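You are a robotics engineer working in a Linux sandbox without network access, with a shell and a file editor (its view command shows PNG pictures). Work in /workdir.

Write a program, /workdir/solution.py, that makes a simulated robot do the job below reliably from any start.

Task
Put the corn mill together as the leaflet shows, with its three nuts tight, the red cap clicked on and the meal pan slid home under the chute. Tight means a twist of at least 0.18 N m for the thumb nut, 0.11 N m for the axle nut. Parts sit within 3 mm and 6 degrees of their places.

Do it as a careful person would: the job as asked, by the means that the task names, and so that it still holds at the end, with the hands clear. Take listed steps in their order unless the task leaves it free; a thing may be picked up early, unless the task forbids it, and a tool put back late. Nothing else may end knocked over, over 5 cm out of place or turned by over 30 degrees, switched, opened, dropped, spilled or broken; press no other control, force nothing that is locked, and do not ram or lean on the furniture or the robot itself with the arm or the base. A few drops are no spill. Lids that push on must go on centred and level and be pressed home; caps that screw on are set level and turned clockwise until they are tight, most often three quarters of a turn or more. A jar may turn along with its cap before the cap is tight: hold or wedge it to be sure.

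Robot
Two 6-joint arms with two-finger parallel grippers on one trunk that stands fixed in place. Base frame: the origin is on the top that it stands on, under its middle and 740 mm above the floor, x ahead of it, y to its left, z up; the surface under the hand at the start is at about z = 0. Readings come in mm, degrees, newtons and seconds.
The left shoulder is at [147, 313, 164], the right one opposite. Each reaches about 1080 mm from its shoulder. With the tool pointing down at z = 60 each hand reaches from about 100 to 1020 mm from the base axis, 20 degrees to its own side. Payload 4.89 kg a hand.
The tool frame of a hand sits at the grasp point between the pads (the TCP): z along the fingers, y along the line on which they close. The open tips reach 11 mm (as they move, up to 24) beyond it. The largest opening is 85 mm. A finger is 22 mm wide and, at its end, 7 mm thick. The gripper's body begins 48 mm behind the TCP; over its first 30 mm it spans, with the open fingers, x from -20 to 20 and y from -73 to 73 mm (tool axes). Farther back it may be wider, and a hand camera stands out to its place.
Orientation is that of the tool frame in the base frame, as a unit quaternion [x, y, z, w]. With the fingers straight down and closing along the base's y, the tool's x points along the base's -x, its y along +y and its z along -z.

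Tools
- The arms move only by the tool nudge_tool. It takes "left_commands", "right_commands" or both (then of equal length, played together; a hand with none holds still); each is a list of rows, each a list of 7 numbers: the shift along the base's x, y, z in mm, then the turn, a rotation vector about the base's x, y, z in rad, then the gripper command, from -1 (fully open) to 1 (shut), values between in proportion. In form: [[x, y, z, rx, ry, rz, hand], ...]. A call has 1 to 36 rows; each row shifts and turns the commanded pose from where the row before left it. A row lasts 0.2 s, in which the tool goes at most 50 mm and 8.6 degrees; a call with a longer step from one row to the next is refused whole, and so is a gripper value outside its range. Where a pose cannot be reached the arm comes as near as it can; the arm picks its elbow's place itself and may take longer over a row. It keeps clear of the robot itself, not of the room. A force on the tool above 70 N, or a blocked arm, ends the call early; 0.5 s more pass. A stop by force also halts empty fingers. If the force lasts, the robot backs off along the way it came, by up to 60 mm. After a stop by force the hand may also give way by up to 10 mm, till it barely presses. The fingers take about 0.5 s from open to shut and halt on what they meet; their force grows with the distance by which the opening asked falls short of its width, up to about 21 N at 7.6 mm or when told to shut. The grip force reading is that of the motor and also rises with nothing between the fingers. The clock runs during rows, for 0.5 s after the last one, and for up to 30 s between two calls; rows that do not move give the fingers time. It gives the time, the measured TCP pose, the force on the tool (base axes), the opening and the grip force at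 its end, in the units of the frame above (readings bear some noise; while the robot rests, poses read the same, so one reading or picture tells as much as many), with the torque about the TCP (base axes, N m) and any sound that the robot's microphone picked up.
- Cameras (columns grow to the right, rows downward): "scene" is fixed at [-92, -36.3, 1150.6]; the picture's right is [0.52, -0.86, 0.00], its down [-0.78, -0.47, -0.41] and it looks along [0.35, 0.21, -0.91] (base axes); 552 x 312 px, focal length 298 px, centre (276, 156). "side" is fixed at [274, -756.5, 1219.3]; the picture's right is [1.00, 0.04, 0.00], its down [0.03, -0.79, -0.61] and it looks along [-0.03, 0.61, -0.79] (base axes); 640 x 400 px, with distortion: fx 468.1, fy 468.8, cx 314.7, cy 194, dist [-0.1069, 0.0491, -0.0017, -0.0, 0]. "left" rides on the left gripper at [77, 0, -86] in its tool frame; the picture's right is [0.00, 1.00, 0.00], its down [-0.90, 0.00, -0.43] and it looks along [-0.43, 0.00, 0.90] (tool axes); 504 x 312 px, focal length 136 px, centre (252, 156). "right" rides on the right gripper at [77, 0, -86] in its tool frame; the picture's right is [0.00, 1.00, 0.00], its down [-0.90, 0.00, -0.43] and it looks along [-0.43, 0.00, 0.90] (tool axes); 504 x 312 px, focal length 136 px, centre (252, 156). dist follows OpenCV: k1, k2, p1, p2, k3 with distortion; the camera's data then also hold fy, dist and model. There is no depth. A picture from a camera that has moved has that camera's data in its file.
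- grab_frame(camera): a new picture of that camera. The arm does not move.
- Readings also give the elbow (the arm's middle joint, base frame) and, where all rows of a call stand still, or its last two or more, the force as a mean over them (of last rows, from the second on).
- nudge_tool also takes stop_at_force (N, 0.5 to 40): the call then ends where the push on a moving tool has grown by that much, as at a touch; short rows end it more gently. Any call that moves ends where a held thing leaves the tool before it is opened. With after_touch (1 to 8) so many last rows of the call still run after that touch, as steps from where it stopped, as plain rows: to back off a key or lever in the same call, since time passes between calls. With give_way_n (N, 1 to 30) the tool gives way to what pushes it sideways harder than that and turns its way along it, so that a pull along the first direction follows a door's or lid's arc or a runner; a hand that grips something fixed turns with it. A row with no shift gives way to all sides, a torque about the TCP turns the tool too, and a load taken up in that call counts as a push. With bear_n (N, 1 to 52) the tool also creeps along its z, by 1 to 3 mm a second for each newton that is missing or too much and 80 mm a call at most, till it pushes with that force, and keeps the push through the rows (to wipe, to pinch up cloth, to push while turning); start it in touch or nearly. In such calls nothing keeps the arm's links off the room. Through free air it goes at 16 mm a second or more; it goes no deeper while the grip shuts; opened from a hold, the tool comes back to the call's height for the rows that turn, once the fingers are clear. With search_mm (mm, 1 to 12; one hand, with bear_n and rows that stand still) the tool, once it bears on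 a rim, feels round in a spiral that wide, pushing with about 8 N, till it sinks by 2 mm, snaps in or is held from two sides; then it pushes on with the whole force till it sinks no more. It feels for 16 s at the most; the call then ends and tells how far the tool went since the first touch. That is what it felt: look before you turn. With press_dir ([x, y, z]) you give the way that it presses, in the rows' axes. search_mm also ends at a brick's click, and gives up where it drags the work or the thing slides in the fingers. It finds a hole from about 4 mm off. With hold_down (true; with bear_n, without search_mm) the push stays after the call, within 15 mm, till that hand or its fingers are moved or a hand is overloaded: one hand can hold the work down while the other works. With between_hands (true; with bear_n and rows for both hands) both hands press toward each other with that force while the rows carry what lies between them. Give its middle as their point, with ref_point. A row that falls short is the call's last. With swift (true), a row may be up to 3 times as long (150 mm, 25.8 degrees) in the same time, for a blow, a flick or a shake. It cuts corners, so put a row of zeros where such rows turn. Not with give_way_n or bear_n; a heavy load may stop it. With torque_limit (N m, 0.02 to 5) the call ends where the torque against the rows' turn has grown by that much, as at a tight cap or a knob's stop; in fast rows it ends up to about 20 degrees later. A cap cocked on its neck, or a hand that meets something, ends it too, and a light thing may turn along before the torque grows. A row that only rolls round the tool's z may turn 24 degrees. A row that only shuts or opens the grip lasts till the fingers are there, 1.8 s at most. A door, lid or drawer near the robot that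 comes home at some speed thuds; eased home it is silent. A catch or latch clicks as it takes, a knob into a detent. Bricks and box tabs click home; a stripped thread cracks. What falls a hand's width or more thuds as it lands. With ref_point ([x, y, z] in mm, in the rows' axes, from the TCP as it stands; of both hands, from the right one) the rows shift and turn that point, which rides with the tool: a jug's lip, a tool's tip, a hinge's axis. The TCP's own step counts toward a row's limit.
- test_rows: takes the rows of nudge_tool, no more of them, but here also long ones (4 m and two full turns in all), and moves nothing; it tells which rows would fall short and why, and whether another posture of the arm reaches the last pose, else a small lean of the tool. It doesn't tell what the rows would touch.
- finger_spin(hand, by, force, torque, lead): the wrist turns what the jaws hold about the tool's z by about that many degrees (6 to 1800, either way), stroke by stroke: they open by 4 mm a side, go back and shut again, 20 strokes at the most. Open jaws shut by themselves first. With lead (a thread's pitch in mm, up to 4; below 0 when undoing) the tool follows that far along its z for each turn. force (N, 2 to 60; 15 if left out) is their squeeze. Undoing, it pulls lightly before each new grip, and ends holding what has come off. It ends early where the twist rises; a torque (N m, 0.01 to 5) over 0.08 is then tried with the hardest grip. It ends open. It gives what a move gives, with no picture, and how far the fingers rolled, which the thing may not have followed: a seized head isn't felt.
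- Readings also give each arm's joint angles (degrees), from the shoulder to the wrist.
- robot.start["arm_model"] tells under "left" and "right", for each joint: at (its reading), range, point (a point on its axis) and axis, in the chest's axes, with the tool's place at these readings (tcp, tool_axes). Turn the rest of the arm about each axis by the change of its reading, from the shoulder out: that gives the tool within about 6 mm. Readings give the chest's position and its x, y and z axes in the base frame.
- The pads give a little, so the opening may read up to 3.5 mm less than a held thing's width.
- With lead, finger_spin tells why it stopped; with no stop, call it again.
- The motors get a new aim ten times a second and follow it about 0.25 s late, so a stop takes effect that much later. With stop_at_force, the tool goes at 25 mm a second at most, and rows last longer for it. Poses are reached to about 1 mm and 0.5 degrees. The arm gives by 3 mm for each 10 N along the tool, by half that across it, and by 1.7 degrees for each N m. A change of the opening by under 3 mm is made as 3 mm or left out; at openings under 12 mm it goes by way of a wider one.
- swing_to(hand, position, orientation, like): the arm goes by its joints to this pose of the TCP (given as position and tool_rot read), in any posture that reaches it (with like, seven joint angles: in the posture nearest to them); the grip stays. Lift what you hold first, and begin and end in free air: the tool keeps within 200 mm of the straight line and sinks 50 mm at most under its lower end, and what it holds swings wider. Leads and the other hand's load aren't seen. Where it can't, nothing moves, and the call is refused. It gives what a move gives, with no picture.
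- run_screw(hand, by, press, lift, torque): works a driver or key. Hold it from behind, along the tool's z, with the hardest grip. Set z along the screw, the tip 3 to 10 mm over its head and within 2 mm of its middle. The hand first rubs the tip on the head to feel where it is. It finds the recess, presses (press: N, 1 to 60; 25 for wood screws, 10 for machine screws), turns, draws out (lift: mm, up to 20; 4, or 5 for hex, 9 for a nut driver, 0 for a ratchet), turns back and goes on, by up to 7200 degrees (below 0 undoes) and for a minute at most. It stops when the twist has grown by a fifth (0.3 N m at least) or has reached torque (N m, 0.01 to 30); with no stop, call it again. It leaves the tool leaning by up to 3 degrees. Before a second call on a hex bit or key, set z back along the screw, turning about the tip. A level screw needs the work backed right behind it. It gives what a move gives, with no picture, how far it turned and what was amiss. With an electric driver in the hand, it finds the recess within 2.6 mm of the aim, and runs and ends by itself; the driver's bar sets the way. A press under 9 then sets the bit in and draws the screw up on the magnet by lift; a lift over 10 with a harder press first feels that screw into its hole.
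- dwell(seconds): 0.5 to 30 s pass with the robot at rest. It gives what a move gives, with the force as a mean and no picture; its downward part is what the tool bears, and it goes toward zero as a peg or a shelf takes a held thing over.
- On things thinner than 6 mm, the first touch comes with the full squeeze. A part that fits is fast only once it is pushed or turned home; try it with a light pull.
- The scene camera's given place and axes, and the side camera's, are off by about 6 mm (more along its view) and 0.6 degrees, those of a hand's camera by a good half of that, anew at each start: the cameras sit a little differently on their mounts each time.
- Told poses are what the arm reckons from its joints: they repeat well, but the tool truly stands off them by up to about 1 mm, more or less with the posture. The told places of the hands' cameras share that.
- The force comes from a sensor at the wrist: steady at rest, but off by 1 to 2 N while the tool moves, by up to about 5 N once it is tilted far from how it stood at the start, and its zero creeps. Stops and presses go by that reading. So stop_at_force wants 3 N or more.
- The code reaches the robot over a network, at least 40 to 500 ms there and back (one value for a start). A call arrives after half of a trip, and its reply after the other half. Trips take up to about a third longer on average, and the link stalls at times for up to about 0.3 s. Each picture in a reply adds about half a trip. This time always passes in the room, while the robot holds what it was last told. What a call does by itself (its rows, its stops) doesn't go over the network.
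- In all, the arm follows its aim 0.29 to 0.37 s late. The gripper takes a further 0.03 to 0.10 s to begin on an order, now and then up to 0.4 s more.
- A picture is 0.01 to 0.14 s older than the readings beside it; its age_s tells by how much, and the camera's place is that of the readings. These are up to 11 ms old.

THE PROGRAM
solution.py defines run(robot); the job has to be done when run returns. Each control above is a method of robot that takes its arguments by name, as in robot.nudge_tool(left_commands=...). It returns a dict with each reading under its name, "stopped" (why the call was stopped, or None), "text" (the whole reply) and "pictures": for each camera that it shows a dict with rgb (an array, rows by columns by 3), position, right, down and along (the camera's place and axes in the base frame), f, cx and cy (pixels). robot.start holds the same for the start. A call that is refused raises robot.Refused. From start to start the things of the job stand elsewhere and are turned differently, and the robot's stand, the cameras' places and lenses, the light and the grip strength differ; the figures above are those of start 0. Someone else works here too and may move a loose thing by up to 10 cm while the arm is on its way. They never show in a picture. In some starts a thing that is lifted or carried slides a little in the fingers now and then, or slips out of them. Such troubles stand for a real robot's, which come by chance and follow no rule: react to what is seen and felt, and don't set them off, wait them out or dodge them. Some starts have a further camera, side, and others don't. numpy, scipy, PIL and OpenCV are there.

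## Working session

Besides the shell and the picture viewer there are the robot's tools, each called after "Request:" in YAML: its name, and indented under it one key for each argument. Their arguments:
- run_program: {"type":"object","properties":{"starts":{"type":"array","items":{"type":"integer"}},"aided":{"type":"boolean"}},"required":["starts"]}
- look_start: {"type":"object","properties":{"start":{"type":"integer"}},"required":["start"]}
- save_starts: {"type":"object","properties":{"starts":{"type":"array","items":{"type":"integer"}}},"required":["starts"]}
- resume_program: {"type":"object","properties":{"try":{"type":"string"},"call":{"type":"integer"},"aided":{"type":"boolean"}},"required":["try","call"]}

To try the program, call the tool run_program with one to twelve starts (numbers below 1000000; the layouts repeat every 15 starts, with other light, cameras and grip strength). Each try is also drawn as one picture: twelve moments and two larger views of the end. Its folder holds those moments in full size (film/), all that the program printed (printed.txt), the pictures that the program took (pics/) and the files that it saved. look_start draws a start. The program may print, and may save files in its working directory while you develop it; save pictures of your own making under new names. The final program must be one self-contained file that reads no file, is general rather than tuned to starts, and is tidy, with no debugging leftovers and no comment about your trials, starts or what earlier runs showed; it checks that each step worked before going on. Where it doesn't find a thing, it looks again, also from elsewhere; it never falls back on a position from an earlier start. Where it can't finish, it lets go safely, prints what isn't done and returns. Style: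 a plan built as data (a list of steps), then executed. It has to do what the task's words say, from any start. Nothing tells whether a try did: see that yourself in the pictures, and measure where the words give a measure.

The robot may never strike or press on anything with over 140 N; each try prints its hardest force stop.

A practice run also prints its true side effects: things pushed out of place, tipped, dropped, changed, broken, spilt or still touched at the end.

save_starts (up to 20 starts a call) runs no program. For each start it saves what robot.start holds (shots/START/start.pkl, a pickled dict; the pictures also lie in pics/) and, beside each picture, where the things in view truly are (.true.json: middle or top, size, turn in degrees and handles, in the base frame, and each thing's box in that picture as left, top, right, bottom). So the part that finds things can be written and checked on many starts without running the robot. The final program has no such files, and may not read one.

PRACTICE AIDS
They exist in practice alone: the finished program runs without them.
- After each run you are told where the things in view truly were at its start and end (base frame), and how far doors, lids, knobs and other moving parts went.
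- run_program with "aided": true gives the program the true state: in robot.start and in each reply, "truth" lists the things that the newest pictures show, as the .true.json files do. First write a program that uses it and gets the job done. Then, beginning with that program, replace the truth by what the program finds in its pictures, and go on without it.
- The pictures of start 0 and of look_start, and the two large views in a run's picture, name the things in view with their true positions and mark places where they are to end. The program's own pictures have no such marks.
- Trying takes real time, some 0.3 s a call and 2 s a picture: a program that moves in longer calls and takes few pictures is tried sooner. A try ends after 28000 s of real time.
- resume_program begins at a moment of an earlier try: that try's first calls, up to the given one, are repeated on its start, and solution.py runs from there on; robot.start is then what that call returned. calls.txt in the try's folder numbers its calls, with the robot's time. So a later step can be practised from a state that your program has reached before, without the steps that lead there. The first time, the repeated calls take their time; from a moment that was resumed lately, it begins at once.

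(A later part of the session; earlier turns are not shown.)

```bash
cd /workdir && cat src/32_grasp.py src/35_vision.py; cat dev/log.py; cat dev/rec.py; cat build.py
```

```text
# ---------------------------------------------------------------- choosing a grasp

FINGER_ROOM, BACKING = 7.0, 110.0
TILTS = (0, -10, 10, -17, 17, -24, 24, -32, 32, -40, 40)
RIGHTING_TILTS = (45, -45, 32, -32, 58, -58)
PARKS = ((45, 400), (10, 400), (90, 280), (160, 280))


def parked(side, heading=45, out=400):
    return posture(side, heading, out, 380)


def grasps(kind, tilt=0.0):
    """Tool poses in a part's frame; a hand that leans by tilt, about the line on which it closes, grips near the middle."""
    hold, side, slope = kind.hold, 1 if tilt >= 0 else -1, np.radians(abs(tilt))
    tool = pose(pitch=180 + tilt)
    lowest = carry(tool, (-side * PAD_HALF_WIDTH, 0, tip_reach(hold.width)))
    overhang = min((PAD_HALF_WIDTH + (4 if tilt and kind.height <= 20 else 0)) * np.cos(slope), min(kind.height / 3, 5) / max(np.tan(slope), 1e-6))
    tool = shifted(tool, (side * overhang, 0, hold.low) - lowest)
    spots = hold.spots
    if tilt:
        nearest = min(abs(x) for x, _ in spots)
        spots = sorted({(x, (yaw + turn) % 360) for x, yaw in spots for turn in (0, 180) if abs(x) == nearest})
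    return np.array([pose((x, 0, 0), yaw) @ tool for x, yaw in spots])


def open_width(kind):
    return kind.hold.width + 2 * FINGER_ROOM


def alike(kind, frame):
    """The poses in which a part looks as it does in this one."""
    return np.array([frame @ pose(yaw=yaw) for yaw in np.arange(0, 360, kind.period or 15)])


def room_along(space, tools, shifts, opening):
    """The least room over the shifts, for an array of tool poses."""
    single, where = np.unique(tools.reshape(-1, 16).round(3) + 0.0, axis=0, return_inverse=True)
    single, room = single.reshape(-1, 4, 4), np.full(len(single), np.inf)
    for by in shifts:
        free = room > 0
        room[free] = np.minimum(room[free], space.room_at(shifted(single[free], by), opening))
    return room[where.ravel()].reshape(tools.shape[:-2])


def rises(top):
    return [(0, 0, z) for z in np.linspace(0, top, int(top / 35) + 2)]


def room_over(space, tools, opening):
    """The room for leaving tool poses of one lean straight up (first row) and backward along the tool's axis (second row)."""
    straight = room_along(space, tools, rises(70), opening)
    if lean_of(tools[0]) > 175:
        return np.array([straight, straight])
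    backed = [space.room_at(tools @ pose((0, 0, -back)), opening) for back in np.linspace(0, BACKING, 5)]
    return np.array([straight, np.min(backed, 0)])


def hover(space, tool, opening):
    """The free pose from which a hand comes to a tool pose.

    It lies straight over it, up to the height that clears every loose part, unless a leaning hand has more room along its axis.
    """
    straight, backward = room_over(space, tool[None], opening)[:, 0]
    if min(backward, 10) > max(straight, -2):
        return tool @ pose((0, 0, -BACKING))
    poses = np.array([raised(tool, rise) for rise in np.linspace(0, max(TRAVEL_HEIGHT - tool[2, 3], 70), 8)])
    return poses[np.flatnonzero(space.room_at(poses, opening) > 0).max(initial=3)]


def toward(start, goal, rise):
    """The pose that lies so much higher than start, on the straight way to a higher goal."""
    way = goal[:3, 3] - start[:3, 3]
    return shifted(start, way * rise / way[2]) if way[2] > rise else raised(start, rise)


@dataclass
class Carry:
    """A way to move a part: by which arm, with the other in which posture, by which grasp and to where."""
    thing: Thing
    side: str
    park: np.ndarray
    grasp: np.ndarray
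    goal: np.ndarray
    worth: float

    def likeness(self, other):
        """From 0 for another part or arm to 1 for much the same grasp."""
        if self.thing.kind is not other.thing.kind or self.side != other.side:
            return 0.0
        same_lean = abs(lean_of(self.grasp) - lean_of(other.grasp)) < 1
        return 1.0 if same_lean and np.degrees(length(turn_between(self.grasp, other.grasp))) < 40 else 0.3


def carries(thing, things, joints, goals, shifts, tilt=0.0, all_round=False):
    """The ways to take a part to one of the goals, which it nears by the shifts.

    With all_round, the hand needs room at every goal that its wrist can turn to.
    """
    kind, choices, found = thing.kind, grasps(thing.kind, tilt), []
    for side, (heading, out) in itertools.product(SIDES, PARKS):
        park = parked(OTHER[side], heading, out)
        space = Space(side, [other for other in things if other is not thing], park)
        at_part = room_over(space, thing.pose @ choices, open_width(kind)).max(0)
        usable, at_part = choices[at_part > 0], at_part[at_part > 0]
        if not len(usable):
            continue
        at_goal = room_along(space, goals[:, None] @ usable, shifts, open_width(kind))
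        if all_round:
            at_goal = np.minimum(at_goal, np.where(np.isfinite(at_goal), at_goal, np.inf).min(0))
        start = joints_for(side, thing.pose @ usable)
        end = joints_for(side, goals[:, None] @ usable).reshape(*at_goal.shape, 6)
        effort = (length((start - joints[side]) * JOINT_COST) + length((end - start) * JOINT_COST)
                  + length((park - joints[OTHER[side]]) * JOINT_COST) + 10 * np.maximum(start[:, 1] - 35, 0))
        worth = np.minimum(at_part, 10) + np.minimum(at_goal, 10) / 2 - effort / 100
        worth = np.where(at_goal > 0, worth, -np.inf)
        found += [Carry(thing, side, park, grasp, goals[column.argmax()], column.max())
                  for grasp, column in zip(usable, worth.T) if column.max() > -np.inf]
    return found


# ---------------------------------------------------------------- pictures

def free_run(eye, rays, balls):
    """How far each ray runs before it meets one of the balls."""
    centres = balls[:, :3] - eye
    along = rays @ centres.T
    inside = along ** 2 - (centres ** 2).sum(1) + balls[:, 3] ** 2
    return np.where((inside > 0) & (along > 0), along - np.sqrt(abs(inside)), np.inf).min(-1)


class View:
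    """A hand camera's picture with its colours balanced on the wood."""

    def __init__(self, picture, camera, body, fingers):
        self.camera, self.told = camera, pose(picture["position"])
        self.told[:3, :3] = Rotation.from_matrix(np.array([picture[axis] for axis in ("right", "down", "along")]).T).as_matrix()
        self.lens = np.array([[picture["f"], 0, picture["cx"] - 0.5], [0, picture["f"], picture["cy"] - 0.5], [0, 0, 1]])
        rgb = np.asarray(picture["rgb"], np.float32)
        red, green, blue = np.moveaxis(rgb, -1, 0)
        wood = (red > 1.03 * green) & (red < 1.4 * green) & (green > 1.12 * blue) & (green < 2 * blue) & (green > 60)
        level = np.median(rgb[wood], 0) if wood.sum() > 500 else np.array([185, 155, 110])
        self.image = cv2.GaussianBlur((rgb / level).astype(np.float32), (0, 0), 0.5)
        height, width = red.shape
        columns, rows = np.meshgrid(np.arange(1.5, width, 4), np.arange(1.5, height, 4))
        rays = unit(np.stack([columns, rows, 1 + 0 * rows], -1) @ inverse(self.lens).T @ self.frame[:3, :3].T)
        free = np.where(np.isfinite(free_run(self.eye, rays, fingers)), 0, free_run(self.eye, rays, body))
        self.steepness = cv2.resize(np.maximum(-rays[..., 2], 0).astype(np.float32), (width, height))
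        self.free = cv2.resize(free, (width, height), interpolation=cv2.INTER_NEAREST)
        self.free[[0, 1, -2, -1]] = self.free[:, [0, 1, -2, -1]] = 0

    @property
    def frame(self):
        return self.told @ self.camera.correction

    @property
    def eye(self):
        return self.frame[:3, 3]

    def project(self, points):
        rays = carry(inverse(self.frame), points) @ self.lens.T
        return rays[..., :2] / np.maximum(rays[..., 2:], 1.0)

    def shows(self, points):
        pixels = np.clip(self.project(points) + 0.5, 0, np.array(self.free.shape[::-1]) - 1).astype(int)
        return self.free[pixels[..., 1], pixels[..., 0]] > length(points - self.eye)

    def colours(self, pixels):
        return cv2.remap(self.image, pixels.astype(np.float32), None, cv2.INTER_CUBIC, borderMode=cv2.BORDER_REPLICATE)


@dataclass
class Camera:
    """How a hand camera really sits, relative to where it is told to be."""
    correction: np.ndarray = field(default_factory=pose)


def hidden(points, eye, things):
    """Which points lie behind one of the things."""
    behind = np.zeros(len(points), bool)
    for thing in things:
        if off_segment(thing.pose[:3, 3], points.mean(0), eye) < thing.kind.extent + np.ptp(points, axis=0).max():
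            steps = points[:, None] + unit(eye - points)[:, None] * np.geomspace(4, 200, 28)[:, None]
            behind |= (depth_off(thing.kind.solids, carry(inverse(thing.pose), steps)) < -0.7).any(1)
    return behind


# ---------------------------------------------------------------- fitting a shape to its edges

EDGE_TRUST = 200.0
CAMERA_FREEDOM = (3, 3, 5, 0.35, 0.35, 0.35)


class EdgeSight:
    """The edge points of a thing that one view shows, and where it shows them."""

    def __init__(self, view, thing, others=()):
        edges, points = thing.kind.edges, carry(thing.pose, thing.kind.edges[:, :3])
        facing = (unit(view.eye - points) * (edges[:, 3:5] @ thing.pose[:3, :2].T)).sum(1)
        showing = view.shows(points) & ((edges[:, 6] == ALL_ROUND) | (edges[:, 6] * (facing - 0.05) > 0))
        if showing.any():
            showing[showing] = ~hidden(points[showing], view.eye, [thing, *others])
        self.view, self.edges, self.share = view, edges[showing], showing.mean()

    def measure(self, frame, reach):
        """The points, how far (px) the picture's edge lies outside each, its contrast, and px per mm of a point's shift."""
        view, points = self.view, carry(frame, self.edges[:, :3])
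        normals = self.edges[:, 3:5] @ frame[:3, :2].T
        pixels = view.project(points)
        slopes = (view.project(points[:, None] + 0.01 * np.eye(3)) - pixels[:, None]) / 0.01
        along = unit(np.einsum("nk,nkj->nj", np.cross(frame[:3, 2], normals), slopes))
        across = along[:, ::-1] * [1, -1]
        across *= np.sign(np.einsum("nk,nkj,nj->n", normals, slopes, across))[:, None]
        offsets = np.arange(-reach - 1, reach + 1.01, 0.25)
        profile = np.einsum("nsc,nc->ns", view.colours(pixels[:, None] + offsets[:, None] * across[:, None]),
                            TINTS[self.edges[:, 5].astype(int)])
        drop, offsets = profile[:, :-6] - profile[:, 6:], offsets[3:-3]
        peaked = (drop[:, 1:-1] >= drop[:, :-2]) & (drop[:, 1:-1] > drop[:, 2:])
        best = 1 + np.argmax(peaked * drop[:, 1:-1] * np.exp(-0.5 * (offsets[1:-1] / reach) ** 2), 1)
        before, peak, after = (drop[np.arange(len(best)), best + k] for k in (-1, 0, 1))
        offset = offsets[best] + np.clip(0.125 * (after - before) / np.maximum(2 * peak - before - after, 1e-6), -0.25, 0.25)
        contrast = np.clip((peak - 0.06) / 0.3, 0, 1) * peaked[np.arange(len(best)), best - 1]
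        return points, offset, contrast, np.einsum("nkj,nj->nk", slopes, across)


def sensitivity(frame, points, gains):
    """Pixels per mm and per degree, for shifts and turns of points about a frame's own axes."""
    gains = gains @ frame[:3, :3]
    return np.hstack([gains, np.radians(np.cross(carry(inverse(frame), points), gains))])


def fit(thing, views, freedom, others=(), reach=3.0, pivot=None, camera=None):
    """The thing moved onto its edges in the views, with how well it then matches.

    freedom gives the likely shifts and turns along the axes of the pivot frame (its own by default).
    With a camera, that camera's correction is fitted along with it.
    """
    pivot = thing.pose if pivot is None else pivot
    spread = np.array([*freedom, *(CAMERA_FREEDOM if camera else ())], float) + 1e-3
    change, placed = np.zeros(len(spread)), thing
    if camera:
        change[6:] = [*camera.correction[:3, 3], *np.degrees(turn_between(pose(), camera.correction))]
    for turn, width in enumerate((reach, reach, (reach + 1.25) / 2, 1.5, 1.25, 1.25)):
        if turn in (0, 3):
            sights = [sight for sight in (EdgeSight(view, placed, others) for view in views) if len(sight.edges)]
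            if not sights:
                return replace(thing, match=0.0)
        normal, pull, agreement = np.diag(spread ** -2), -change / spread ** 2, []
        for sight in sights:
            points, offset, contrast, gains = sight.measure(placed.pose, round(width * 4) / 4)
            rows = sensitivity(pivot, points, gains)
            if camera:
                rows = np.hstack([rows, -sensitivity(sight.view.frame, points, gains)])
            weight = contrast / (1 + (offset / (0.35 * width)) ** 2) ** 2 * EDGE_TRUST / max(len(points), 30)
            normal, pull = normal + rows.T @ (rows * weight[:, None]), pull + rows.T @ (weight * offset)
            agreement.append(contrast * np.exp(-(offset / 0.7) ** 2))
        change += np.linalg.solve(normal, pull)
        placed = replace(thing, pose=pivot @ small_pose(change) @ inverse(pivot) @ thing.pose)
        if camera:
            camera.correction = small_pose(change[6:])
    agreement = np.concatenate(agreement)
    one_view = np.where(thing.kind.edges[:, 6] == ALL_ROUND, 1, 0.5).sum()
    return replace(placed, match=agreement.sum() / max(len(agreement), one_view))


def standing(kind, shift=8.0, turn=8.0, rise=0.0):
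    """The freedom of a thing that stands level."""
    return shift, shift, rise, 0, 0, turn if kind.period else 0


# ---------------------------------------------------------------- finding things on the table

TABLE = np.array([[-60.0, -720], [700, 720]])
FOUND = 0.3
FEET = [drum(76, 0, 100, (60, 420)), drum(76, 0, 100, (60, -420)), *STAND]


def around(frame, reach):
    """The square piece of the table round a frame."""
    return frame[:2, 3] + reach * np.array([[-1], [1]])


class Map:
    """The views laid over one another on level planes, on a grid of the table."""

    def __init__(self, views, cell, blockers=(), area=TABLE):
        self.views, self.cell, self.layers, self.corner = views, cell, {}, area[0]
        self.size = tuple(np.ceil((area[1] - area[0]) / cell).astype(int))
        self.weights = []
        for view in views:
            clear = np.isinf(view.free).astype(np.uint8)
            for corners in (corners for thing in blockers for corners in outlines(thing)):
                cv2.fillConvexPoly(clear, cv2.convexHull(np.clip(view.project(corners), -3e3, 3e3).astype(np.int32)), 0)
            self.weights.append(clear * view.steepness ** 8 * np.float32(300 / max(view.eye[2], 200)) ** 2)
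        columns, rows = np.meshgrid(*map(np.arange, self.size))
        ground = np.dstack([self.corner[0] + cell * columns, self.corner[1] + cell * rows, 5 + 0 * rows])
        self.free = depth_off(FEET, ground) > 12
        for thing in blockers:
            self.free &= depth_off(thing.kind.solids[:1], carry(inverse(thing.pose), ground)) > 6

    def layer(self, z, tint):
        """How much of the tint the views agree on at that height, and where it is seen at all."""
        if (z, tint) not in self.layers:
            total = np.zeros((*self.size[::-1], 2), np.float32)
            grid = np.array([[self.cell, 0, self.corner[0]], [0, self.cell, self.corner[1]], [0, 0, z], [0, 0, 1]])
            for view, weight in zip(self.views, self.weights):
                to_pixels = view.lens @ inverse(view.frame)[:3] @ grid
                amount = np.clip(view.image @ TINTS[tint] - min(TINTS[tint].sum(), 0), 0, 2 if tint >= DARK else 1)
                total += cv2.warpPerspective(np.dstack([amount * weight, weight]).astype(np.float32), to_pixels, self.size,
                                             flags=cv2.INTER_LINEAR | cv2.WARP_INVERSE_MAP)
            seen = total[..., 1] > 0.01
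            self.layers[z, tint] = np.where(seen, total[..., 0] / (total[..., 1] + 1e-9), 0), seen
        return self.layers[z, tint]

    def candidates(self, kind, count):
        """The poses at which the kind's edges fit best."""
        edges = kind.edges[kind.edges[:, 6] != NEAR_SIDE]
        span = length(edges[:, :2]).max()
        inset, half = np.clip(span / 25, 2.6, 6), int(span / self.cell) + 5
        best, best_yaw = np.full(self.size[::-1], -1.0), np.zeros(self.size[::-1])
        for yaw in np.arange(0, kind.period or 1, min(np.degrees(1.6 * inset / span), 15)):
            turned, scores = pose(yaw=yaw)[:2, :2].T, []
            for z, tint in np.unique(edges[:, [2, 5]], axis=0):
                group = edges[(edges[:, 2] == z) & (edges[:, 5] == tint)]
                amount, seen = self.layer(z, int(tint))
                score = 0
                for way, unseen in ((1, 0), (-1, 1)):
                    kernel = np.zeros((2 * half + 1,) * 2, np.float32)
                    cells = np.round((group[:, :2] - way * inset * group[:, 3:5]) @ turned / self.cell).astype(int) + half
                    np.add.at(kernel, (cells[:, 1], cells[:, 0]), way / len(group))
                    score = score + cv2.filter2D(amount + np.float32(unseen * 0.3) * ~seen, -1, kernel, borderType=cv2.BORDER_REPLICATE)
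                scores.append(np.clip(score, 0, 1) ** (len(group) / len(edges)) if span < 60 else score * len(group) / len(edges))
            score = np.prod(scores, 0) if span < 60 else np.sum(scores, 0)
            best_yaw[score > best] = yaw
            best = np.maximum(best, score)
        best[~self.free] = -1
        found = []
        for _ in range(count):
            row, column = np.unravel_index(best.argmax(), best.shape)
            at = self.corner + self.cell * np.array([column, row])
            found.append(Thing(kind, pose((*at, 0), best_yaw[row, column]), best[row, column]))
            cv2.circle(best, (int(column), int(row)), int(max(span, 20) / self.cell), -1, -1)
        return found


def outlines(thing):
    """For each of a thing's solids, points whose hull encloses it."""
    ring = np.stack([np.cos(np.arange(12) * np.pi / 6), np.sin(np.arange(12) * np.pi / 6)], -1)
    for x, y, half_x, half_y, r0, r1, z0, z1, _ in thing.kind.solids:
        rims = [np.c_[(x, y) + np.sign(ring.round(3)) * (half_x, half_y) + (r + 2) * ring, np.full(12, z)] for r, z in ((r0, z0), (r1, z1))]
        yield carry(thing.pose, np.vstack(rims))


def best_views(thing, views, count, others=()):
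    """The views that show a thing largest and most from above."""
    middle, points = carry(thing.pose, (0, 0, thing.kind.height)), carry(thing.pose, thing.kind.edges[::5, :3])
    worth = [(view.shows(points) & ~hidden(points, view.eye, others)).mean() * unit(view.eye - middle)[2] ** 2
             / length(view.eye - middle) for view in views]
    return [views[k] for k in np.argsort(worth)[::-1][:count] if worth[k] > 0.3 * max(worth)]


def crowd(a, b):
    """Whether two things would have to share room."""
    if gap(a.pose, b.pose) > a.kind.radius + b.kind.radius:
        return False
    small, large = sorted((a, b), key=lambda thing: thing.kind.radius)
    ground = small.kind.balls[small.kind.balls[:, 2] < 5, :3] * [1, 1, 0.6]
    return depth_off(large.kind.solids, carry(inverse(large.pose) @ small.pose, ground)).min() < 1


def spot_parts(views, wanted, known, area=TABLE, fallen=False):
    """The best matches for a list of kinds, in the room that the known things leave; with fallen, also for them lying."""
    table, guesses = Map(views, 2.0, known, area), []
    for kind in [*dict.fromkeys(wanted), *(kind for kind in FALLEN if fallen and kind.part in wanted)]:
        for guess in table.candidates(kind, kind.count + (2 if kind.radius > 40 else 6)):
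            for yaw in (0, 180)[:(guess.match > 0.05) * (2 if kind.becomes and kind.period else 1)]:
                turned = replace(guess, pose=guess.pose @ pose(yaw=yaw))
                guesses.append(fit(turned, best_views(guess, views, 4, known), standing(kind), known, reach=2))
    found, wanted = [], [kind.part for kind in wanted]
    for guess in sorted(guesses, key=lambda guess: -guess.match - 0.1 * (guess.kind.part.radius > 40)):
        if guess.match > FOUND and guess.kind.part in wanted and not any(crowd(guess, thing) for thing in [*found, *known]):
            found.append(replace(guess, doubt=1.0))
            wanted.remove(guess.kind.part)
    return found
import traceback
LOG=open('log.txt','w',buffering=1); G={}
def say(*a): print(f"[{G['R'].rd['clock']:.0f}]",*a,file=LOG)
def print(*a,file=None,_p=print):
    if file: _p(*a,file=file)
    else: say('!!',*a)
def tru(kind,near):
    T=[t for t in G['R'].truth if t['name']==kind.name]
    return min(T,key=lambda t:length(true_pose(t)[:3,3]-near[:3,3])) if T else None
def diff(kind,est,frame=None):
    t=tru(kind,est)
    if not t: return 'no truth'
    P=true_pose(t); d=P[:3,3]-est[:3,3]
    if frame is not None: d=d@frame[:3,:3]
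    return f"true-est {d.round(1)} yaw {wrap(yaw_of(P)-yaw_of(est),kind.period) if kind.period else 0:.1f} tilt {t['tilt']}/{lean_of(est):.1f}"
def wrapf(name,before=None,after=None):
    f=globals()[name]
    def g(*a,**k):
        s=before(*a,**k) if before else None
        r=f(*a,**k)
        if after: after(r,s,*a,**k)
        return r
    globals()[name]=g
def _pick0(cell,plan):
    thing=plan.thing
    G['R'].tag='pick '+thing.kind.name; say('PICK',thing.kind.name,thing.pose[:2,3].round(),plan.side,'lean %.0f'%(180-lean_of(plan.grasp)),'worth %.1f'%plan.worth,'park %.0f'%-plan.park[0],'call',G['R'].calls)
def _pick1(r,s,cell,plan):
    a=cell.arms[plan.side]; say('  lifted w',a.width,'held',a.load.pose[:3,3],diff(a.load.kind,held_pose(a),a.pose))
wrapf('pick',_pick0,_pick1)
def _m0(cell,side): G['R'].tag='held '+cell.arms[side].load.kind.name; return cell.arms[side].load.pose.copy()
def _m1(r,s,cell,side):
    a=cell.arms[side]; say('  measured',(a.load.pose-s)[:3,3],'match %.2f'%G['match'],diff(a.load.kind,held_pose(a),a.pose))
wrapf('measure_load',_m0,_m1)
def _f1(r,s,*a,**k): G['match']=r.match
wrapf('fit',None,_f1)
def _s1(r,s,arm,z,edges):
    h=held_pose(arm); say('  sink to %.1f'%z,'stop' if r else 'free','foot',(h[:3,3]-G['c'].mill_for[arm.side][:3,3]*[1,1,0]).round(1),'F',arm.force,diff(arm.load.kind,h),G['R'].sound)
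wrapf('sink',None,_s1)
def _t1(r,s,arm,step,slack): say('  tighten most %.2f'%r,'T',arm.twist,'slack',slack,'room %.0f'%arm.roll_room[0],diff(arm.load.kind,held_pose(arm)),G['R'].sound)
wrapf('tighten',None,_t1)
def _h0(arm,at): return (arm.roll_room[0],arm.twist,arm.force)
def _h1(r,s,arm,at):
    t=tru(arm.load.kind,held_pose(arm)); say('  hold: room was %.0f T %.2f'%s[:2],'F',s[2],'w',arm.width,'z %.1f/%.1f'%(arm.pose[2,3],at[2]),t and (t['foot_top_z'][0],t['yaw']))
wrapf('take_new_hold',_h0,_h1)
def _p1(r,s,cell,side,view): say('  pin',r,'match %.2f'%G['match'],diff(CRANK,next(t for t in cell.fitted if t.kind is CRANK).pose))
wrapf('pin_offset',None,_p1)
_stay=Arm.stay
def stay(self,rows=1,**o):
    p=self.pose; r=_stay(self,rows,**o)
    if o: say('  stay',o,'moved',(self.pose-p)[:3,3].round(1),'z %.1f'%self.pose[2,3],'F',self.force,(r or '')[:70],diff(self.load.kind,held_pose(self)) if self.load else '',G['R'].sound)
    return r
Arm.stay=stay
def _c1(r,s,cell,step):
    G['R'].tag='done '+step.kind.name
    t=tru(step.kind,cell.fitted[-1].pose); m=cell.mill.pose
    say('DONE',step.kind.name,t and ((true_pose(t)[:3,3]-m[:3,3]*[1,1,0]).round(1),t['yaw'],t['tilt']),'call',G['R'].calls)
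    pickle.dump(dict(cams={h:cell.cameras[h].correction for h in SIDES},mill=cell.mill.pose,mill_for=cell.mill_for,leaflet=cell.leaflet.pose,pts=cell.table_points,
       loose=[(t.kind.name,t.pose,t.match) for t in cell.loose],fitted=[(t.kind.name,t.pose) for t in cell.fitted],call=G['R'].calls,opening={h:cell.arms[h].opening for h in SIDES}),open(f'state{len(cell.fitted):02d}.pkl','wb'))
wrapf('carry_out',None,_c1)
_prepare=Cell.prepare
def prepare(self):
    G['c']=self
    if 'STATE' in globals():
        S=pickle.loads(STATE); self.mill=Thing(MILL,S['mill'],doubt=0); self.mill_for=S['mill_for']; self.leaflet=Thing(LEAFLET,S['leaflet'],doubt=3); self.table_points=S['pts']
        for h in SIDES: self.cameras[h].correction=S['cams'][h]
        self.loose=[Thing(KINDS[n],p,m) for n,p,m in S['loose']]; self.fitted=[Thing(KINDS[n],p,doubt=0) for n,p in S['fitted']]; return
    G['R'].tag='cal'; _prepare(self)
    say('prepared',{h:self.mill_for[h][:3,3] for h in SIDES},len(self.loose),[(t.kind.name,round(t.match,2)) for t in self.loose if t.match<.45])
Cell.prepare=prepare
if 'STATE' in globals(): PLAN=PLAN[len(pickle.loads(STATE)['fitted']):]
_run=run
def run(robot):
    G['R']=Rec(robot)
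    try: _run(G['R'])
    except Exception: say('CRASH',traceback.format_exc())
    say('END')
def _cc1(r,s,cell,side,seat): say('  centred',diff(CRANK,cell.part(CRANK).pose))
wrapf('centre_crank',None,_cc1)
_withdraw=withdraw
def withdraw(cell,side):
    a=cell.arms[side]
    if a.width<3 and a.pose[2,3]>220: say('  tips at foot %.1f'%(a.pose[2,3]-tip_reach(0)-14),a.force,a.heard_click)
    return _withdraw(cell,side)
import pickle, time
np.set_printoptions(suppress=True,precision=2,linewidth=170)
KINDS={k.name:k for k in PARTS+[LEAFLET]}
def true_pose(t):
    P=pose((*t['centre'][:2],t['foot_top_z'][0]),t['yaw'])
    return {'meal pan':P@pose(yaw=90),'mill crank':P@pose((-16.5,0,0)),'leaflet':P@pose(yaw=90)@pose((-96.5,0,0))}.get(t['name'],P)
class Rec:
    """records pictures with readings"""
    def __init__(s,robot):
        s.r=robot; s.start=robot.start; s.Refused=robot.Refused; s.n=0; s.calls=0; s.sound=''; s.rd={k:v for k,v in robot.start.items() if k!='pictures'}; s.tag=''; s.truth=robot.start.get('truth',[])
        for h in SIDES:
            if h in robot.start.get('pictures',{}): s.dump(h,robot.start['pictures'][h],'start')
    def dump(s,h,p,tag):
        pickle.dump(dict(side=h,picture=p,rd={k:v for k,v in s.rd.items() if k not in('text','truth','arm_model')},truth=s.truth,tag=tag),open(f'v{s.n:03d}.pkl','wb')); s.n+=1
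    def grab_frame(s,camera):
        r=s.r.grab_frame(camera=camera); s.calls+=1; s.truth=r.get('truth',[]); s.dump(camera,r['pictures'][camera],s.tag); return r
    def __getattr__(s,name):
        def f(**k):
            r=getattr(s.r,name)(**k); s.calls+=1; s.sound=' '.join(l for l in r['text'].split('\n') if 'sound' in l or 'heard' in l or 'click' in l or 'thud' in l or 'crack' in l); s.sound and say('    SOUND',s.sound,[k for k in r if 'sound' in k or 'heard' in k]); s.rd.update({k:v for k,v in r.items() if k!='pictures'}); s.truth=r.get('truth',s.truth); return r
        return f
"""build.py [dev files...]: solution.py = src/*.py (+ dev files)"""
import glob,sys
s=''.join(open(f).read() for f in sorted(glob.glob('/workdir/src/*.py')))
for f in sys.argv[1:]: s+='\n\n'+open(f).read()
open('/workdir/solution.py','w').write(s); compile(s,'solution.py','exec'); print(len(s.splitlines()),'lines')
```

```bash
cd /workdir && for s in 105 108 113 116; do echo == $s; tail -22 runs/030_start$s/log.txt | cut -c1-220; done
```

```text
== 105
[981]   hold: room was 12 T 0.01 F [6.6 9.  0.4] w 33.1 z 202.0/201.3 (174.0, 49.0)
[991]   hold: room was 87 T -0.16 F [-0.2 -0.6  0.2] w 32.8 z 200.9/200.9 (173.0, 169.0)
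[993]   tighten most 0.55 T 0.51 slack -0.04 room 308 true-est [-0.3  0.3  1. ] yaw 0.0 tilt 0/0.5 
[995] DONE axle nut (array([  0.4,  -0.9, 173. ]), 153.0, 0) call 512
[1007] PICK crank grip [  78. -215.] left lean 0 worth 12.1 park 160 call 516
[1013]   lifted w 26.6 held [ 0.48  0.   43.48] true-est [-0.2  0.9  0. ] yaw 0.0 tilt 0/0.0
[1018]   measured [-0.07  0.23 -0.01] match 0.72 true-est [-0.4  0.2 -0.3] yaw 0.0 tilt 0/0.1
[1018]   pin [ 0.15  0.65 -0.  ] match 0.40 true-est [-0.4  0.4  0.6] yaw -0.4 tilt 0/0.0
[1024]   sink to 159.5 free foot [100.1   0.8 160.1] F [0.5 0.2 1.5] true-est [ 0.2 -0.4 -0.1] yaw 0.0 tilt 0/0.1 
[1025]   sink to 154.0 stop foot [100.5   0.7 158.6] F [0.2 0.1 1.8] true-est [ 0.8 -0.3 -0.6] yaw 0.0 tilt 1/0.1 
[1028] DONE crank grip (array([100.4,  -0.9, 162. ]), 10.0, 0) call 530
[1038] PICK grip cap [269.   2.] left lean 10 worth 7.7 park 160 call 533
[1044]   lifted w 18.0 held [ 3.93  0.   29.52] true-est [ 0.3 -0.3 -0.4] yaw 0.0 tilt 0/0.0
[1059] PICK grip cap [270. -20.] left lean 0 worth 14.2 park 160 call 549
[1065]   lifted w 18.0 held [-0.58  0.   27.49] true-est [ 0.9  0.4 -0.2] yaw 0.0 tilt 0/0.0
[1068]   measured [ 0.09 -0.04  0.01] match 0.44 true-est [ 0.4 -0.1 -0.1] yaw 0.0 tilt 0/0.2
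[1068]   pin [ 0.05 -1.15  0.  ] match 0.40 true-est [0.7 1.3 0.2] yaw 0.1 tilt 0/0.0
[1074]   sink to 203.5 free foot [ 99.8  -0.5 204. ] F [-0.2 -0.2  0.3] true-est [-0.5  1.   0. ] yaw 0.0 tilt 0/0.1 
[1074]     SOUND heard: snap ['heard']
[1076]   stay {'bear_n': 20} moved [ 2.5 -1.  -7.8] z 223.7 F [ 5.   0.2 16. ]  true-est [-0.2  1.2  0.8] yaw 0.0 tilt 0/0.6 heard: snap
[1090] !! Not done: grip cap (the crank's grip is not in its place)
[1102] END
== 108
[955]   lifted w 26.5 held [-0.73  0.   44.29] true-est [ 0.6 -0.4  0.1] yaw 0.0 tilt 0/0.0
[959]   measured [0.28 0.23 0.04] match 0.93 true-est [ 1.  -0.7  0.1] yaw 0.0 tilt 0/0.2
[959]   pin [ 0.49 -0.09 -0.  ] match 0.41 true-est [ 0.5 -0.3  0.9] yaw -0.4 tilt 0/0.0
[965]   sink to 159.5 free foot [100.8  -0.1 160.5] F [ 0.6 -0.4  2.2] true-est [-0.4 -0.8  0.5] yaw 0.0 tilt 0/0.3 
[966]   sink to 154.0 stop foot [101.1  -0.1 158.4] F [ 0.5 -1.4  2.7] true-est [ 0.3 -0.8 -0.4] yaw 0.0 tilt 2/0.3 
[969] DONE crank grip (array([ 98.5,  -2.2, 162. ]), 70.0, 0) call 503
[980] PICK grip cap [ 323. -435.] right lean 0 worth 10.3 park 10 call 507
[987]   lifted w 17.9 held [-0.46  0.   26.87] true-est [ 0.9 -0.1 -0.6] yaw 0.0 tilt 0/0.0
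[990]   measured [-0.18 -0.04 -0.01] match 0.26 true-est [ 0.9 -0.1  0.1] yaw 0.0 tilt 0/0.4
[990]   pin [ 0.09 -2.13 -0.  ] match 0.31 true-est [-0.1 -0.6  1.3] yaw -0.1 tilt 0/0.0
[997]   sink to 203.5 free foot [100.6  -1.7 204.4] F [-0.2 -0.6 -0.2] true-est [-1.1 -0.5 -0.4] yaw 0.0 tilt 0/0.2 
[997]     SOUND heard: snap ['heard']
[999]   stay {'bear_n': 20} moved [ 2.3  0.5 -8.4] z 222.9 F [ 4.2 -1.3 17.7]  true-est [-0.7 -1.1 -0. ] yaw 0.0 tilt 0/0.7 heard: snap
[1014]   centred true-est [-0.  -0.5  1.3] yaw 0.9 tilt 0/0.0
[1022]   tips at foot 199.1 [ 0.2 -0.1  1.2] True
[1033]   centred true-est [-0.  -0.5  1.3] yaw 0.9 tilt 0/0.0
[1041]   tips at foot 199.0 [-0.3 -0.3  1.4] True
[1052]   centred true-est [-0.  -0.5  1.3] yaw 0.9 tilt 0/0.0
[1060]   tips at foot 198.8 [-0.4 -0.1  1.4] True
[1061] !! Not done: grip cap (the cap does not click on)
[1061]   tips at foot 207.2 [-0.4 -0.3 -1.4] True
[1067] END
== 113
[1005] PICK crank grip [342. -47.] left lean 0 worth 9.9 park 10 call 424
[1014]   lifted w 26.4 held [-0.68  0.   43.95] true-est [0.7 0.1 1.9] yaw 0.0 tilt 0/0.1
[1017]   measured [0.07 0.07 0.01] match 0.91 true-est [ 0.3 -0.1  1.4] yaw 0.0 tilt 0/0.2
[1017]   pin [-0.01 -0.23 -0.  ] match 0.52 true-est [ 0.9 -0.3  0. ] yaw 0.0 tilt 0/0.0
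[1025]   sink to 159.5 stop foot [ 99.7  -0.1 207.5] F [ 0.2 -0.2  0. ] true-est [-0.4 -0.2 -1.5] yaw 0.0 tilt 1/0.4 
[1046]   stay {'bear_n': 8, 'search_mm': 4} moved [  3.4   1.6 -50.3] z 201.2 F [ 0.6 -0.3  7.1]  true-est [-0.7  0.3 -2.2] yaw 0.0 tilt 3/0.3 
[1046]   sink to 159.5 free foot [103.    1.4 157.2] F [ 0.6 -0.3  7.1] true-est [-0.7  0.3 -2.2] yaw 0.0 tilt 3/0.3 
[1048]   sink to 154.0 stop foot [103.1   1.2 157.4] F [-0.9 -0.5  3. ] true-est [-0.8 -0.5 -1.4] yaw 0.0 tilt 3/0.3 
[1051] DONE crank grip (array([ 99.5,   1.5, 162. ]), 73.0, 0) call 441
[1061] PICK grip cap [  24. -107.] right lean 0 worth 12.8 park 10 call 445
[1067] !! grip cap: the grip cap was not gripped
[1115] PICK grip cap [  37. -190.] left lean 0 worth 11.0 park 160 call 466
[1124]   lifted w 17.7 held [ 0.29  0.   27.28] true-est [-0.2  0.6 -0.4] yaw 0.0 tilt 0/0.0
[1128]   measured [-0.3  -0.01 -0.02] match 0.36 true-est [-0.1 -0.1  0.5] yaw 0.0 tilt 0/0.1
[1128]   pin [-0.69  1.81  0.  ] match 0.30 true-est [ 0.6 -1.3 -0.2] yaw 0.3 tilt 0/0.0
[1134]   sink to 203.5 stop foot [100.4   1.8 205.6] F [1.1 0.  2.1] true-est [ 0.  -0.1  0.4] yaw 0.0 tilt 0/0.2 
[1134]     SOUND heard: snap ['heard']
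[1136]   stay {'bear_n': 20} moved [ 1.1 -0.6 -8.5] z 224.4 F [ 6.2  0.2 15.4]  true-est [ 0.7  0.5 -0.1] yaw 0.0 tilt 0/0.7 heard: snap
[1152]   centred true-est [-0.1 -0.3 -0.2] yaw -0.1 tilt 0/0.0
[1161]   tips at foot 199.0 [0.7 0.  2.1] True
[1175] !! Not done: grip cap (the crank's grip is not in its place)
[1185] END
== 116
[1037]   hold: room was 262 T 0.04 F [ 0.1 -1.4  0.7] w 34.1 z 203.0/202.8 (175.0, 27.0)
[1066]   tighten most 0.05 T 0.06 slack 0.03 room 17 true-est [0.2 0.  0.6] yaw 0.0 tilt 0/0.4 
[1074]   hold: room was 17 T 0.06 F [-0.6 -0.8 -2.9] w 33.7 z 201.8/201.7 (174.0, 76.0)
[1084]   hold: room was 136 T -0.10 F [-0.2  0.5  0.8] w 33.2 z 202.0/201.5 (173.0, -115.0)
[1085]   tighten most 0.42 T 0.44 slack 0.02 room 309 true-est [ 0.   0.1 -0.3] yaw 0.0 tilt 0/0.2 
[1089] DONE axle nut (array([ -0.3,   0.2, 173. ]), -130.0, 0) call 482
[1094] PICK crank grip [ 78. -83.] left lean 0 worth 14.2 park 10 call 485
[1102]   lifted w 26.8 held [-0.91  0.   43.71] true-est [ 1.6 -0.3  0.7] yaw 0.0 tilt 0/0.0
[1107]   measured [ 0.02 -0.3   0.  ] match 0.66 true-est [1.5 0.  0.2] yaw 0.0 tilt 0/0.3
[1107]   pin [ 0.3   0.14 -0.  ] match 0.41 true-est [-0.2 -0.6  0.5] yaw 0.1 tilt 0/0.0
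[1117]   sink to 159.5 free foot [100.8   0.2 159.4] F [-0.8  0.3  1.8] true-est [-0.2 -1.6 -0.4] yaw 0.0 tilt 0/0.3 
[1119]   sink to 154.0 stop foot [101.2   0.2 158.5] F [ 0.3 -0.3  1.7] true-est [-0.6 -1.6 -0.5] yaw 0.0 tilt 1/0.3 
[1122] DONE crank grip (array([ 99.7,  -0.8, 162. ]), 86.0, 0) call 501
[1127] PICK grip cap [ 253. -168.] left lean 0 worth 14.3 park 10 call 504
[1136]   lifted w 17.6 held [-0.91  0.   26.75] true-est [0.9 0.2 0.5] yaw 0.0 tilt 0/0.0
[1139]   measured [ 0.16 -0.    0.01] match 0.29 true-est [ 1.2 -0.3 -0.2] yaw 0.0 tilt 0/0.1
[1139]   pin [-0.27 -0.97  0.  ] match 0.42 true-est [ 0.3 -0.4  0.2] yaw 0.6 tilt 0/0.0
[1147]   sink to 203.5 free foot [ 99.6  -0.8 203.8] F [ 0.3 -0.8  1.3] true-est [-0.1 -0.6 -1.8] yaw 0.0 tilt 0/0.0 
[1147]     SOUND heard: snap ['heard']
[1149]   stay {'bear_n': 20} moved [ 2.2 -0.1 -5.6] z 225.0 F [ 3.5  0.3 16.3]  true-est [ 0.5 -0.4 -1.2] yaw 0.0 tilt 0/0.6 heard: snap
[1167] !! Not done: grip cap (the crank's grip is not in its place)
[1175] END
```

```bash
cd /workdir && ls runs/030_start105 | grep -v '^v' | head -40; tail -22 runs/030_start105/calls.txt | cut -c1-260; echo; tail -30 runs/030_start113/calls.txt | cut -c1-200
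```

```text
calls.txt
film
film.png
log.txt
pics
printed.txt
solution.py
state01.pkl
state02.pkl
state03.pkl
state04.pkl
state05.pkl
state06.pkl
state07.pkl
state08.pkl
state09.pkl
state10.pkl
state11.pkl
state12.pkl
state13.pkl
state14.pkl
state15.pkl
553 1062.1 s grab_frame
554 1063.3 s nudge_tool
555 1065.2 s nudge_tool
556 1065.3 s grab_frame
557 1067.7 s nudge_tool
558 1067.8 s grab_frame
559 1069.2 s nudge_tool
560 1070.5 s nudge_tool
561 1071.8 s nudge_tool
562 1073.9 s nudge_tool
563 1075.6 s nudge_tool
564 1078.0 s nudge_tool
565 1079.3 s nudge_tool
566 1080.4 s nudge_tool
567 1083.8 s nudge_tool
568 1084.7 s nudge_tool
569 1087.0 s nudge_tool
570 1088.3 s nudge_tool
571 1089.4 s nudge_tool
572 1090.3 s nudge_tool
573 1095.3 s nudge_tool
574 1102.5 s nudge_tool

473 1124.0 s grab_frame
474 1128.3 s nudge_tool
475 1128.7 s grab_frame
476 1130.8 s nudge_tool
477 1133.5 s nudge_tool
478 1135.6 s nudge_tool
479 1138.3 s nudge_tool
480 1139.9 s nudge_tool
481 1141.4 s nudge_tool
482 1143.4 s nudge_tool
483 1144.7 s nudge_tool
484 1147.3 s nudge_tool
485 1149.0 s nudge_tool
486 1150.5 s nudge_tool
487 1151.7 s nudge_tool
488 1153.1 s nudge_tool
489 1154.8 s nudge_tool
490 1156.4 s nudge_tool
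491 1158.0 s nudge_tool
492 1161.2 s nudge_tool
493 1162.9 s nudge_tool
494 1164.5 s nudge_tool
495 1166.0 s nudge_tool
496 1167.2 s nudge_tool
497 1169.8 s nudge_tool
498 1172.1 s nudge_tool
499 1174.0 s nudge_tool
500 1175.2 s nudge_tool
501 1180.5 s nudge_tool
502 1184.8 s nudge_tool
```

```bash
cd /workdir && ls runs | awk -F_ '{print $1}' | uniq -c | tr '\n' ' '; echo; for d in runs/02[0-7]_* runs/030_*; do [ -f $d/log.txt ] && grep -H '!!' $d/log.txt | grep -v 'Not done: grip cap' | cut -c6-150; done | sed 's/\/log.txt//' | head -90
```

```text
      1 002       1 003       1 004       1 005       1 006       1 007       1 008       1 009       1 010       1 011       1 012       1 013       1 014       1 015       6 016       1 017       8 018       4 019       1 020       1 021      10 022       2 023       1 024       1 025       1 026      12 027       8 028       8 029      12 030 
021_start35:[652] !! mill crank: the right arm has no free path
021_start35:[670] !! mill crank: the right arm has no free path
021_start35:[688] !! mill crank: the right arm has no free path
021_start35:[706] !! mill crank: the right arm has no free path
021_start35:[726] !! mill crank: the right arm has no free path
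021_start35:[744] !! mill crank: the right arm has no free path
021_start35:[764] !! mill crank: the right arm has no free path
021_start35:[782] !! mill crank: the right arm has no free path
021_start35:[800] !! mill crank: the right arm has no free path
021_start35:[820] !! mill crank: the right arm has no free path
021_start35:[820] !! Not done: mill crank, axle nut, crank grip, grip cap (the mill crank could not be fitted)
022_start45:[169] !! thrust ring: the thrust ring was not gripped
022_start45:[183] !! thrust ring: the thrust ring has been moved
022_start45:[1213] !! grip cap: the crank cannot be made out
022_start45:[1242] !! grip cap: the crank cannot be made out
022_start46:[311] !! feed worm: the feed worm was not gripped
022_start46:[323] !! feed worm: the feed worm was not gripped
022_start46:[335] !! feed worm: the feed worm was not gripped
022_start46:[346] !! feed worm: the feed worm was not gripped
022_start46:[359] !! feed worm: the feed worm was not gripped
022_start46:[381] !! feed worm: the feed worm does not sit in the fingers as it did
022_start46:[401] !! feed worm: the feed worm was not gripped
022_start46:[413] !! feed worm: the feed worm was not gripped
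022_start46:[424] !! feed worm: the feed worm was not gripped
022_start46:[436] !! feed worm: the feed worm was not gripped
022_start46:[436] !! Not done: feed worm, burr ring, corn hopper, stud spacer, stud spacer, thumb nut, thumb nut, spacing collar, mill cr
022_start48:[112] !! meal pan: the meal pan is not between the fingers
022_start48:[118] !! meal pan: the meal pan has been moved
022_start48:[238] !! square drive sleeve: the right arm did not arrive: None
022_start48:[331] !! square drive sleeve: the square drive sleeve does not go on
022_start48:[346] !! square drive sleeve: the square drive sleeve has been moved
022_start48:[572] !! thumb nut: the thumb nut did not come up with the hand
022_start49:[148] !! thrust ring: the thrust ring was not gripped
022_start49:[154] !! thrust ring: the thrust ring has been moved
022_start49:[596] !! thumb nut: the thumb nut was not gripped
022_start49:[612] !! thumb nut: the thumb nut does not sit in the fingers as it did
022_start49:[633] !! thumb nut: the thumb nut does not sit in the fingers as it did
022_start49:[654] !! thumb nut: the thumb nut does not sit in the fingers as it did
022_start49:[674] !! thumb nut: the thumb nut does not sit in the fingers as it did
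022_start49:[696] !! thumb nut: the thumb nut does not sit in the fingers as it did
022_start49:[717] !! thumb nut: the thumb nut does not sit in the fingers as it did
022_start49:[726] !! Not done: thumb nut, spacing collar, mill crank, axle nut, crank grip, grip cap (there is no room to put the thumb n
022_start49:[734] !! The hands could not be parked: there is no room to put the thumb nut down
022_start51:[112] !! meal pan: the meal pan does not sit in the fingers as it did
022_start51:[131] !! meal pan: the meal pan does not sit in the fingers as it did
022_start51:[148] !! meal pan: the meal pan does not sit in the fingers as it did
022_start51:[166] !! meal pan: the meal pan does not sit in the fingers as it did
022_start51:[186] !! meal pan: the meal pan does not sit in the fingers as it did
022_start51:[229] !! Not done: meal pan, thrust ring, square drive sleeve, cone burr, feed worm, burr ring, corn hopper, stud spacer, stu
022_start51:[279] !! The hands could not be parked: there is no room to put the meal pan down
022_start52:[430] !! thumb nut: the thumb nut was not gripped
022_start52:[571] !! thumb nut: the thumb nut is no longer where it was
022_start52:[678] !! thumb nut: the thumb nut is no longer where it was
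022_start52:[791] !! thumb nut: the thumb nut is no longer where it was
022_start52:[902] !! thumb nut: the thumb nut is no longer where it was
022_start52:[1018] !! thumb nut: the thumb nut does not sit in the fingers as it did
022_start52:[1041] !! thumb nut: the thumb nut does not sit in the fingers as it did
022_start52:[1063] !! thumb nut: the thumb nut does not sit in the fingers as it did
022_start52:[1086] !! thumb nut: the thumb nut does not sit in the fingers as it did
022_start52:[1095] !! thumb nut: the thumb nut is no longer where it was
022_start52:[1218] !! thumb nut: the thumb nut does not sit in the fingers as it did
022_start52:[1218] !! Not done: thumb nut, spacing collar, mill crank, axle nut, crank grip, grip cap (the thumb nut could not be fitted)
022_start52:[1228] !! The hands could not be parked: there is no room to put the thumb nut down
022_start54:[284] !! cone burr: the cone burr was not gripped
022_start54:[304] !! cone burr: the cone burr does not sit in the fingers as it did
022_start54:[326] !! cone burr: the cone burr was not gripped
022_start54:[346] !! cone burr: the cone burr does not sit in the fingers as it did
022_start54:[369] !! cone burr: the cone burr was not gripped
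022_start54:[389] !! cone burr: the cone burr does not sit in the fingers as it did
022_start54:[413] !! cone burr: the cone burr does not sit in the fingers as it did
022_start54:[437] !! cone burr: the cone burr does not sit in the fingers as it did
022_start54:[463] !! cone burr: the cone burr does not sit in the fingers as it did
022_start54:[486] !! cone burr: the cone burr was not gripped
022_start54:[486] !! Not done: cone burr, feed worm, burr ring, corn hopper, stud spacer, stud spacer, thumb nut, thumb nut, spacing coll
022_start57:[106] !! meal pan: the right arm did not arrive: None
022_start57:[117] !! meal pan: the meal pan was not gripped
022_start57:[133] !! meal pan: the meal pan does not sit in the fingers as it did
022_start57:[177] !! Not done: meal pan, thrust ring, square drive sleeve, cone burr, feed worm, burr ring, corn hopper, stud spacer, stu
022_start57:[231] !! The hands could not be parked: there is no room to put the meal pan down
027_start60:[117] !! meal pan: the meal pan was not gripped
027_start60:[128] !! meal pan: the meal pan has been moved
027_start60:[159] !! meal pan: the pan does not stand between its rails
027_start62:[180] !! meal pan: the pan does not stand between its rails
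027_start62:[940] !! mill crank: the left arm did not arrive: stopped in row 7 (left hand): the held thing left the tool; the commanded p
027_start62:[950] !! mill crank: the mill crank has been moved
027_start63:[52] !! Not done: meal pan, thrust ring, square drive sleeve, cone burr, feed worm, burr ring, corn hopper, stud spacer, stud
027_start66:[215] !! thrust ring: that is a thumb nut
027_start66:[710] !! thumb nut: the thumb nut did not come up with the hand
027_start69:[176] !! square drive sleeve: the right arm did not arrive: stopped in row 7 (right hand): the held thing left the tool; the 
027_start69:[186] !! square drive sleeve: the square drive sleeve is no longer where it was
```

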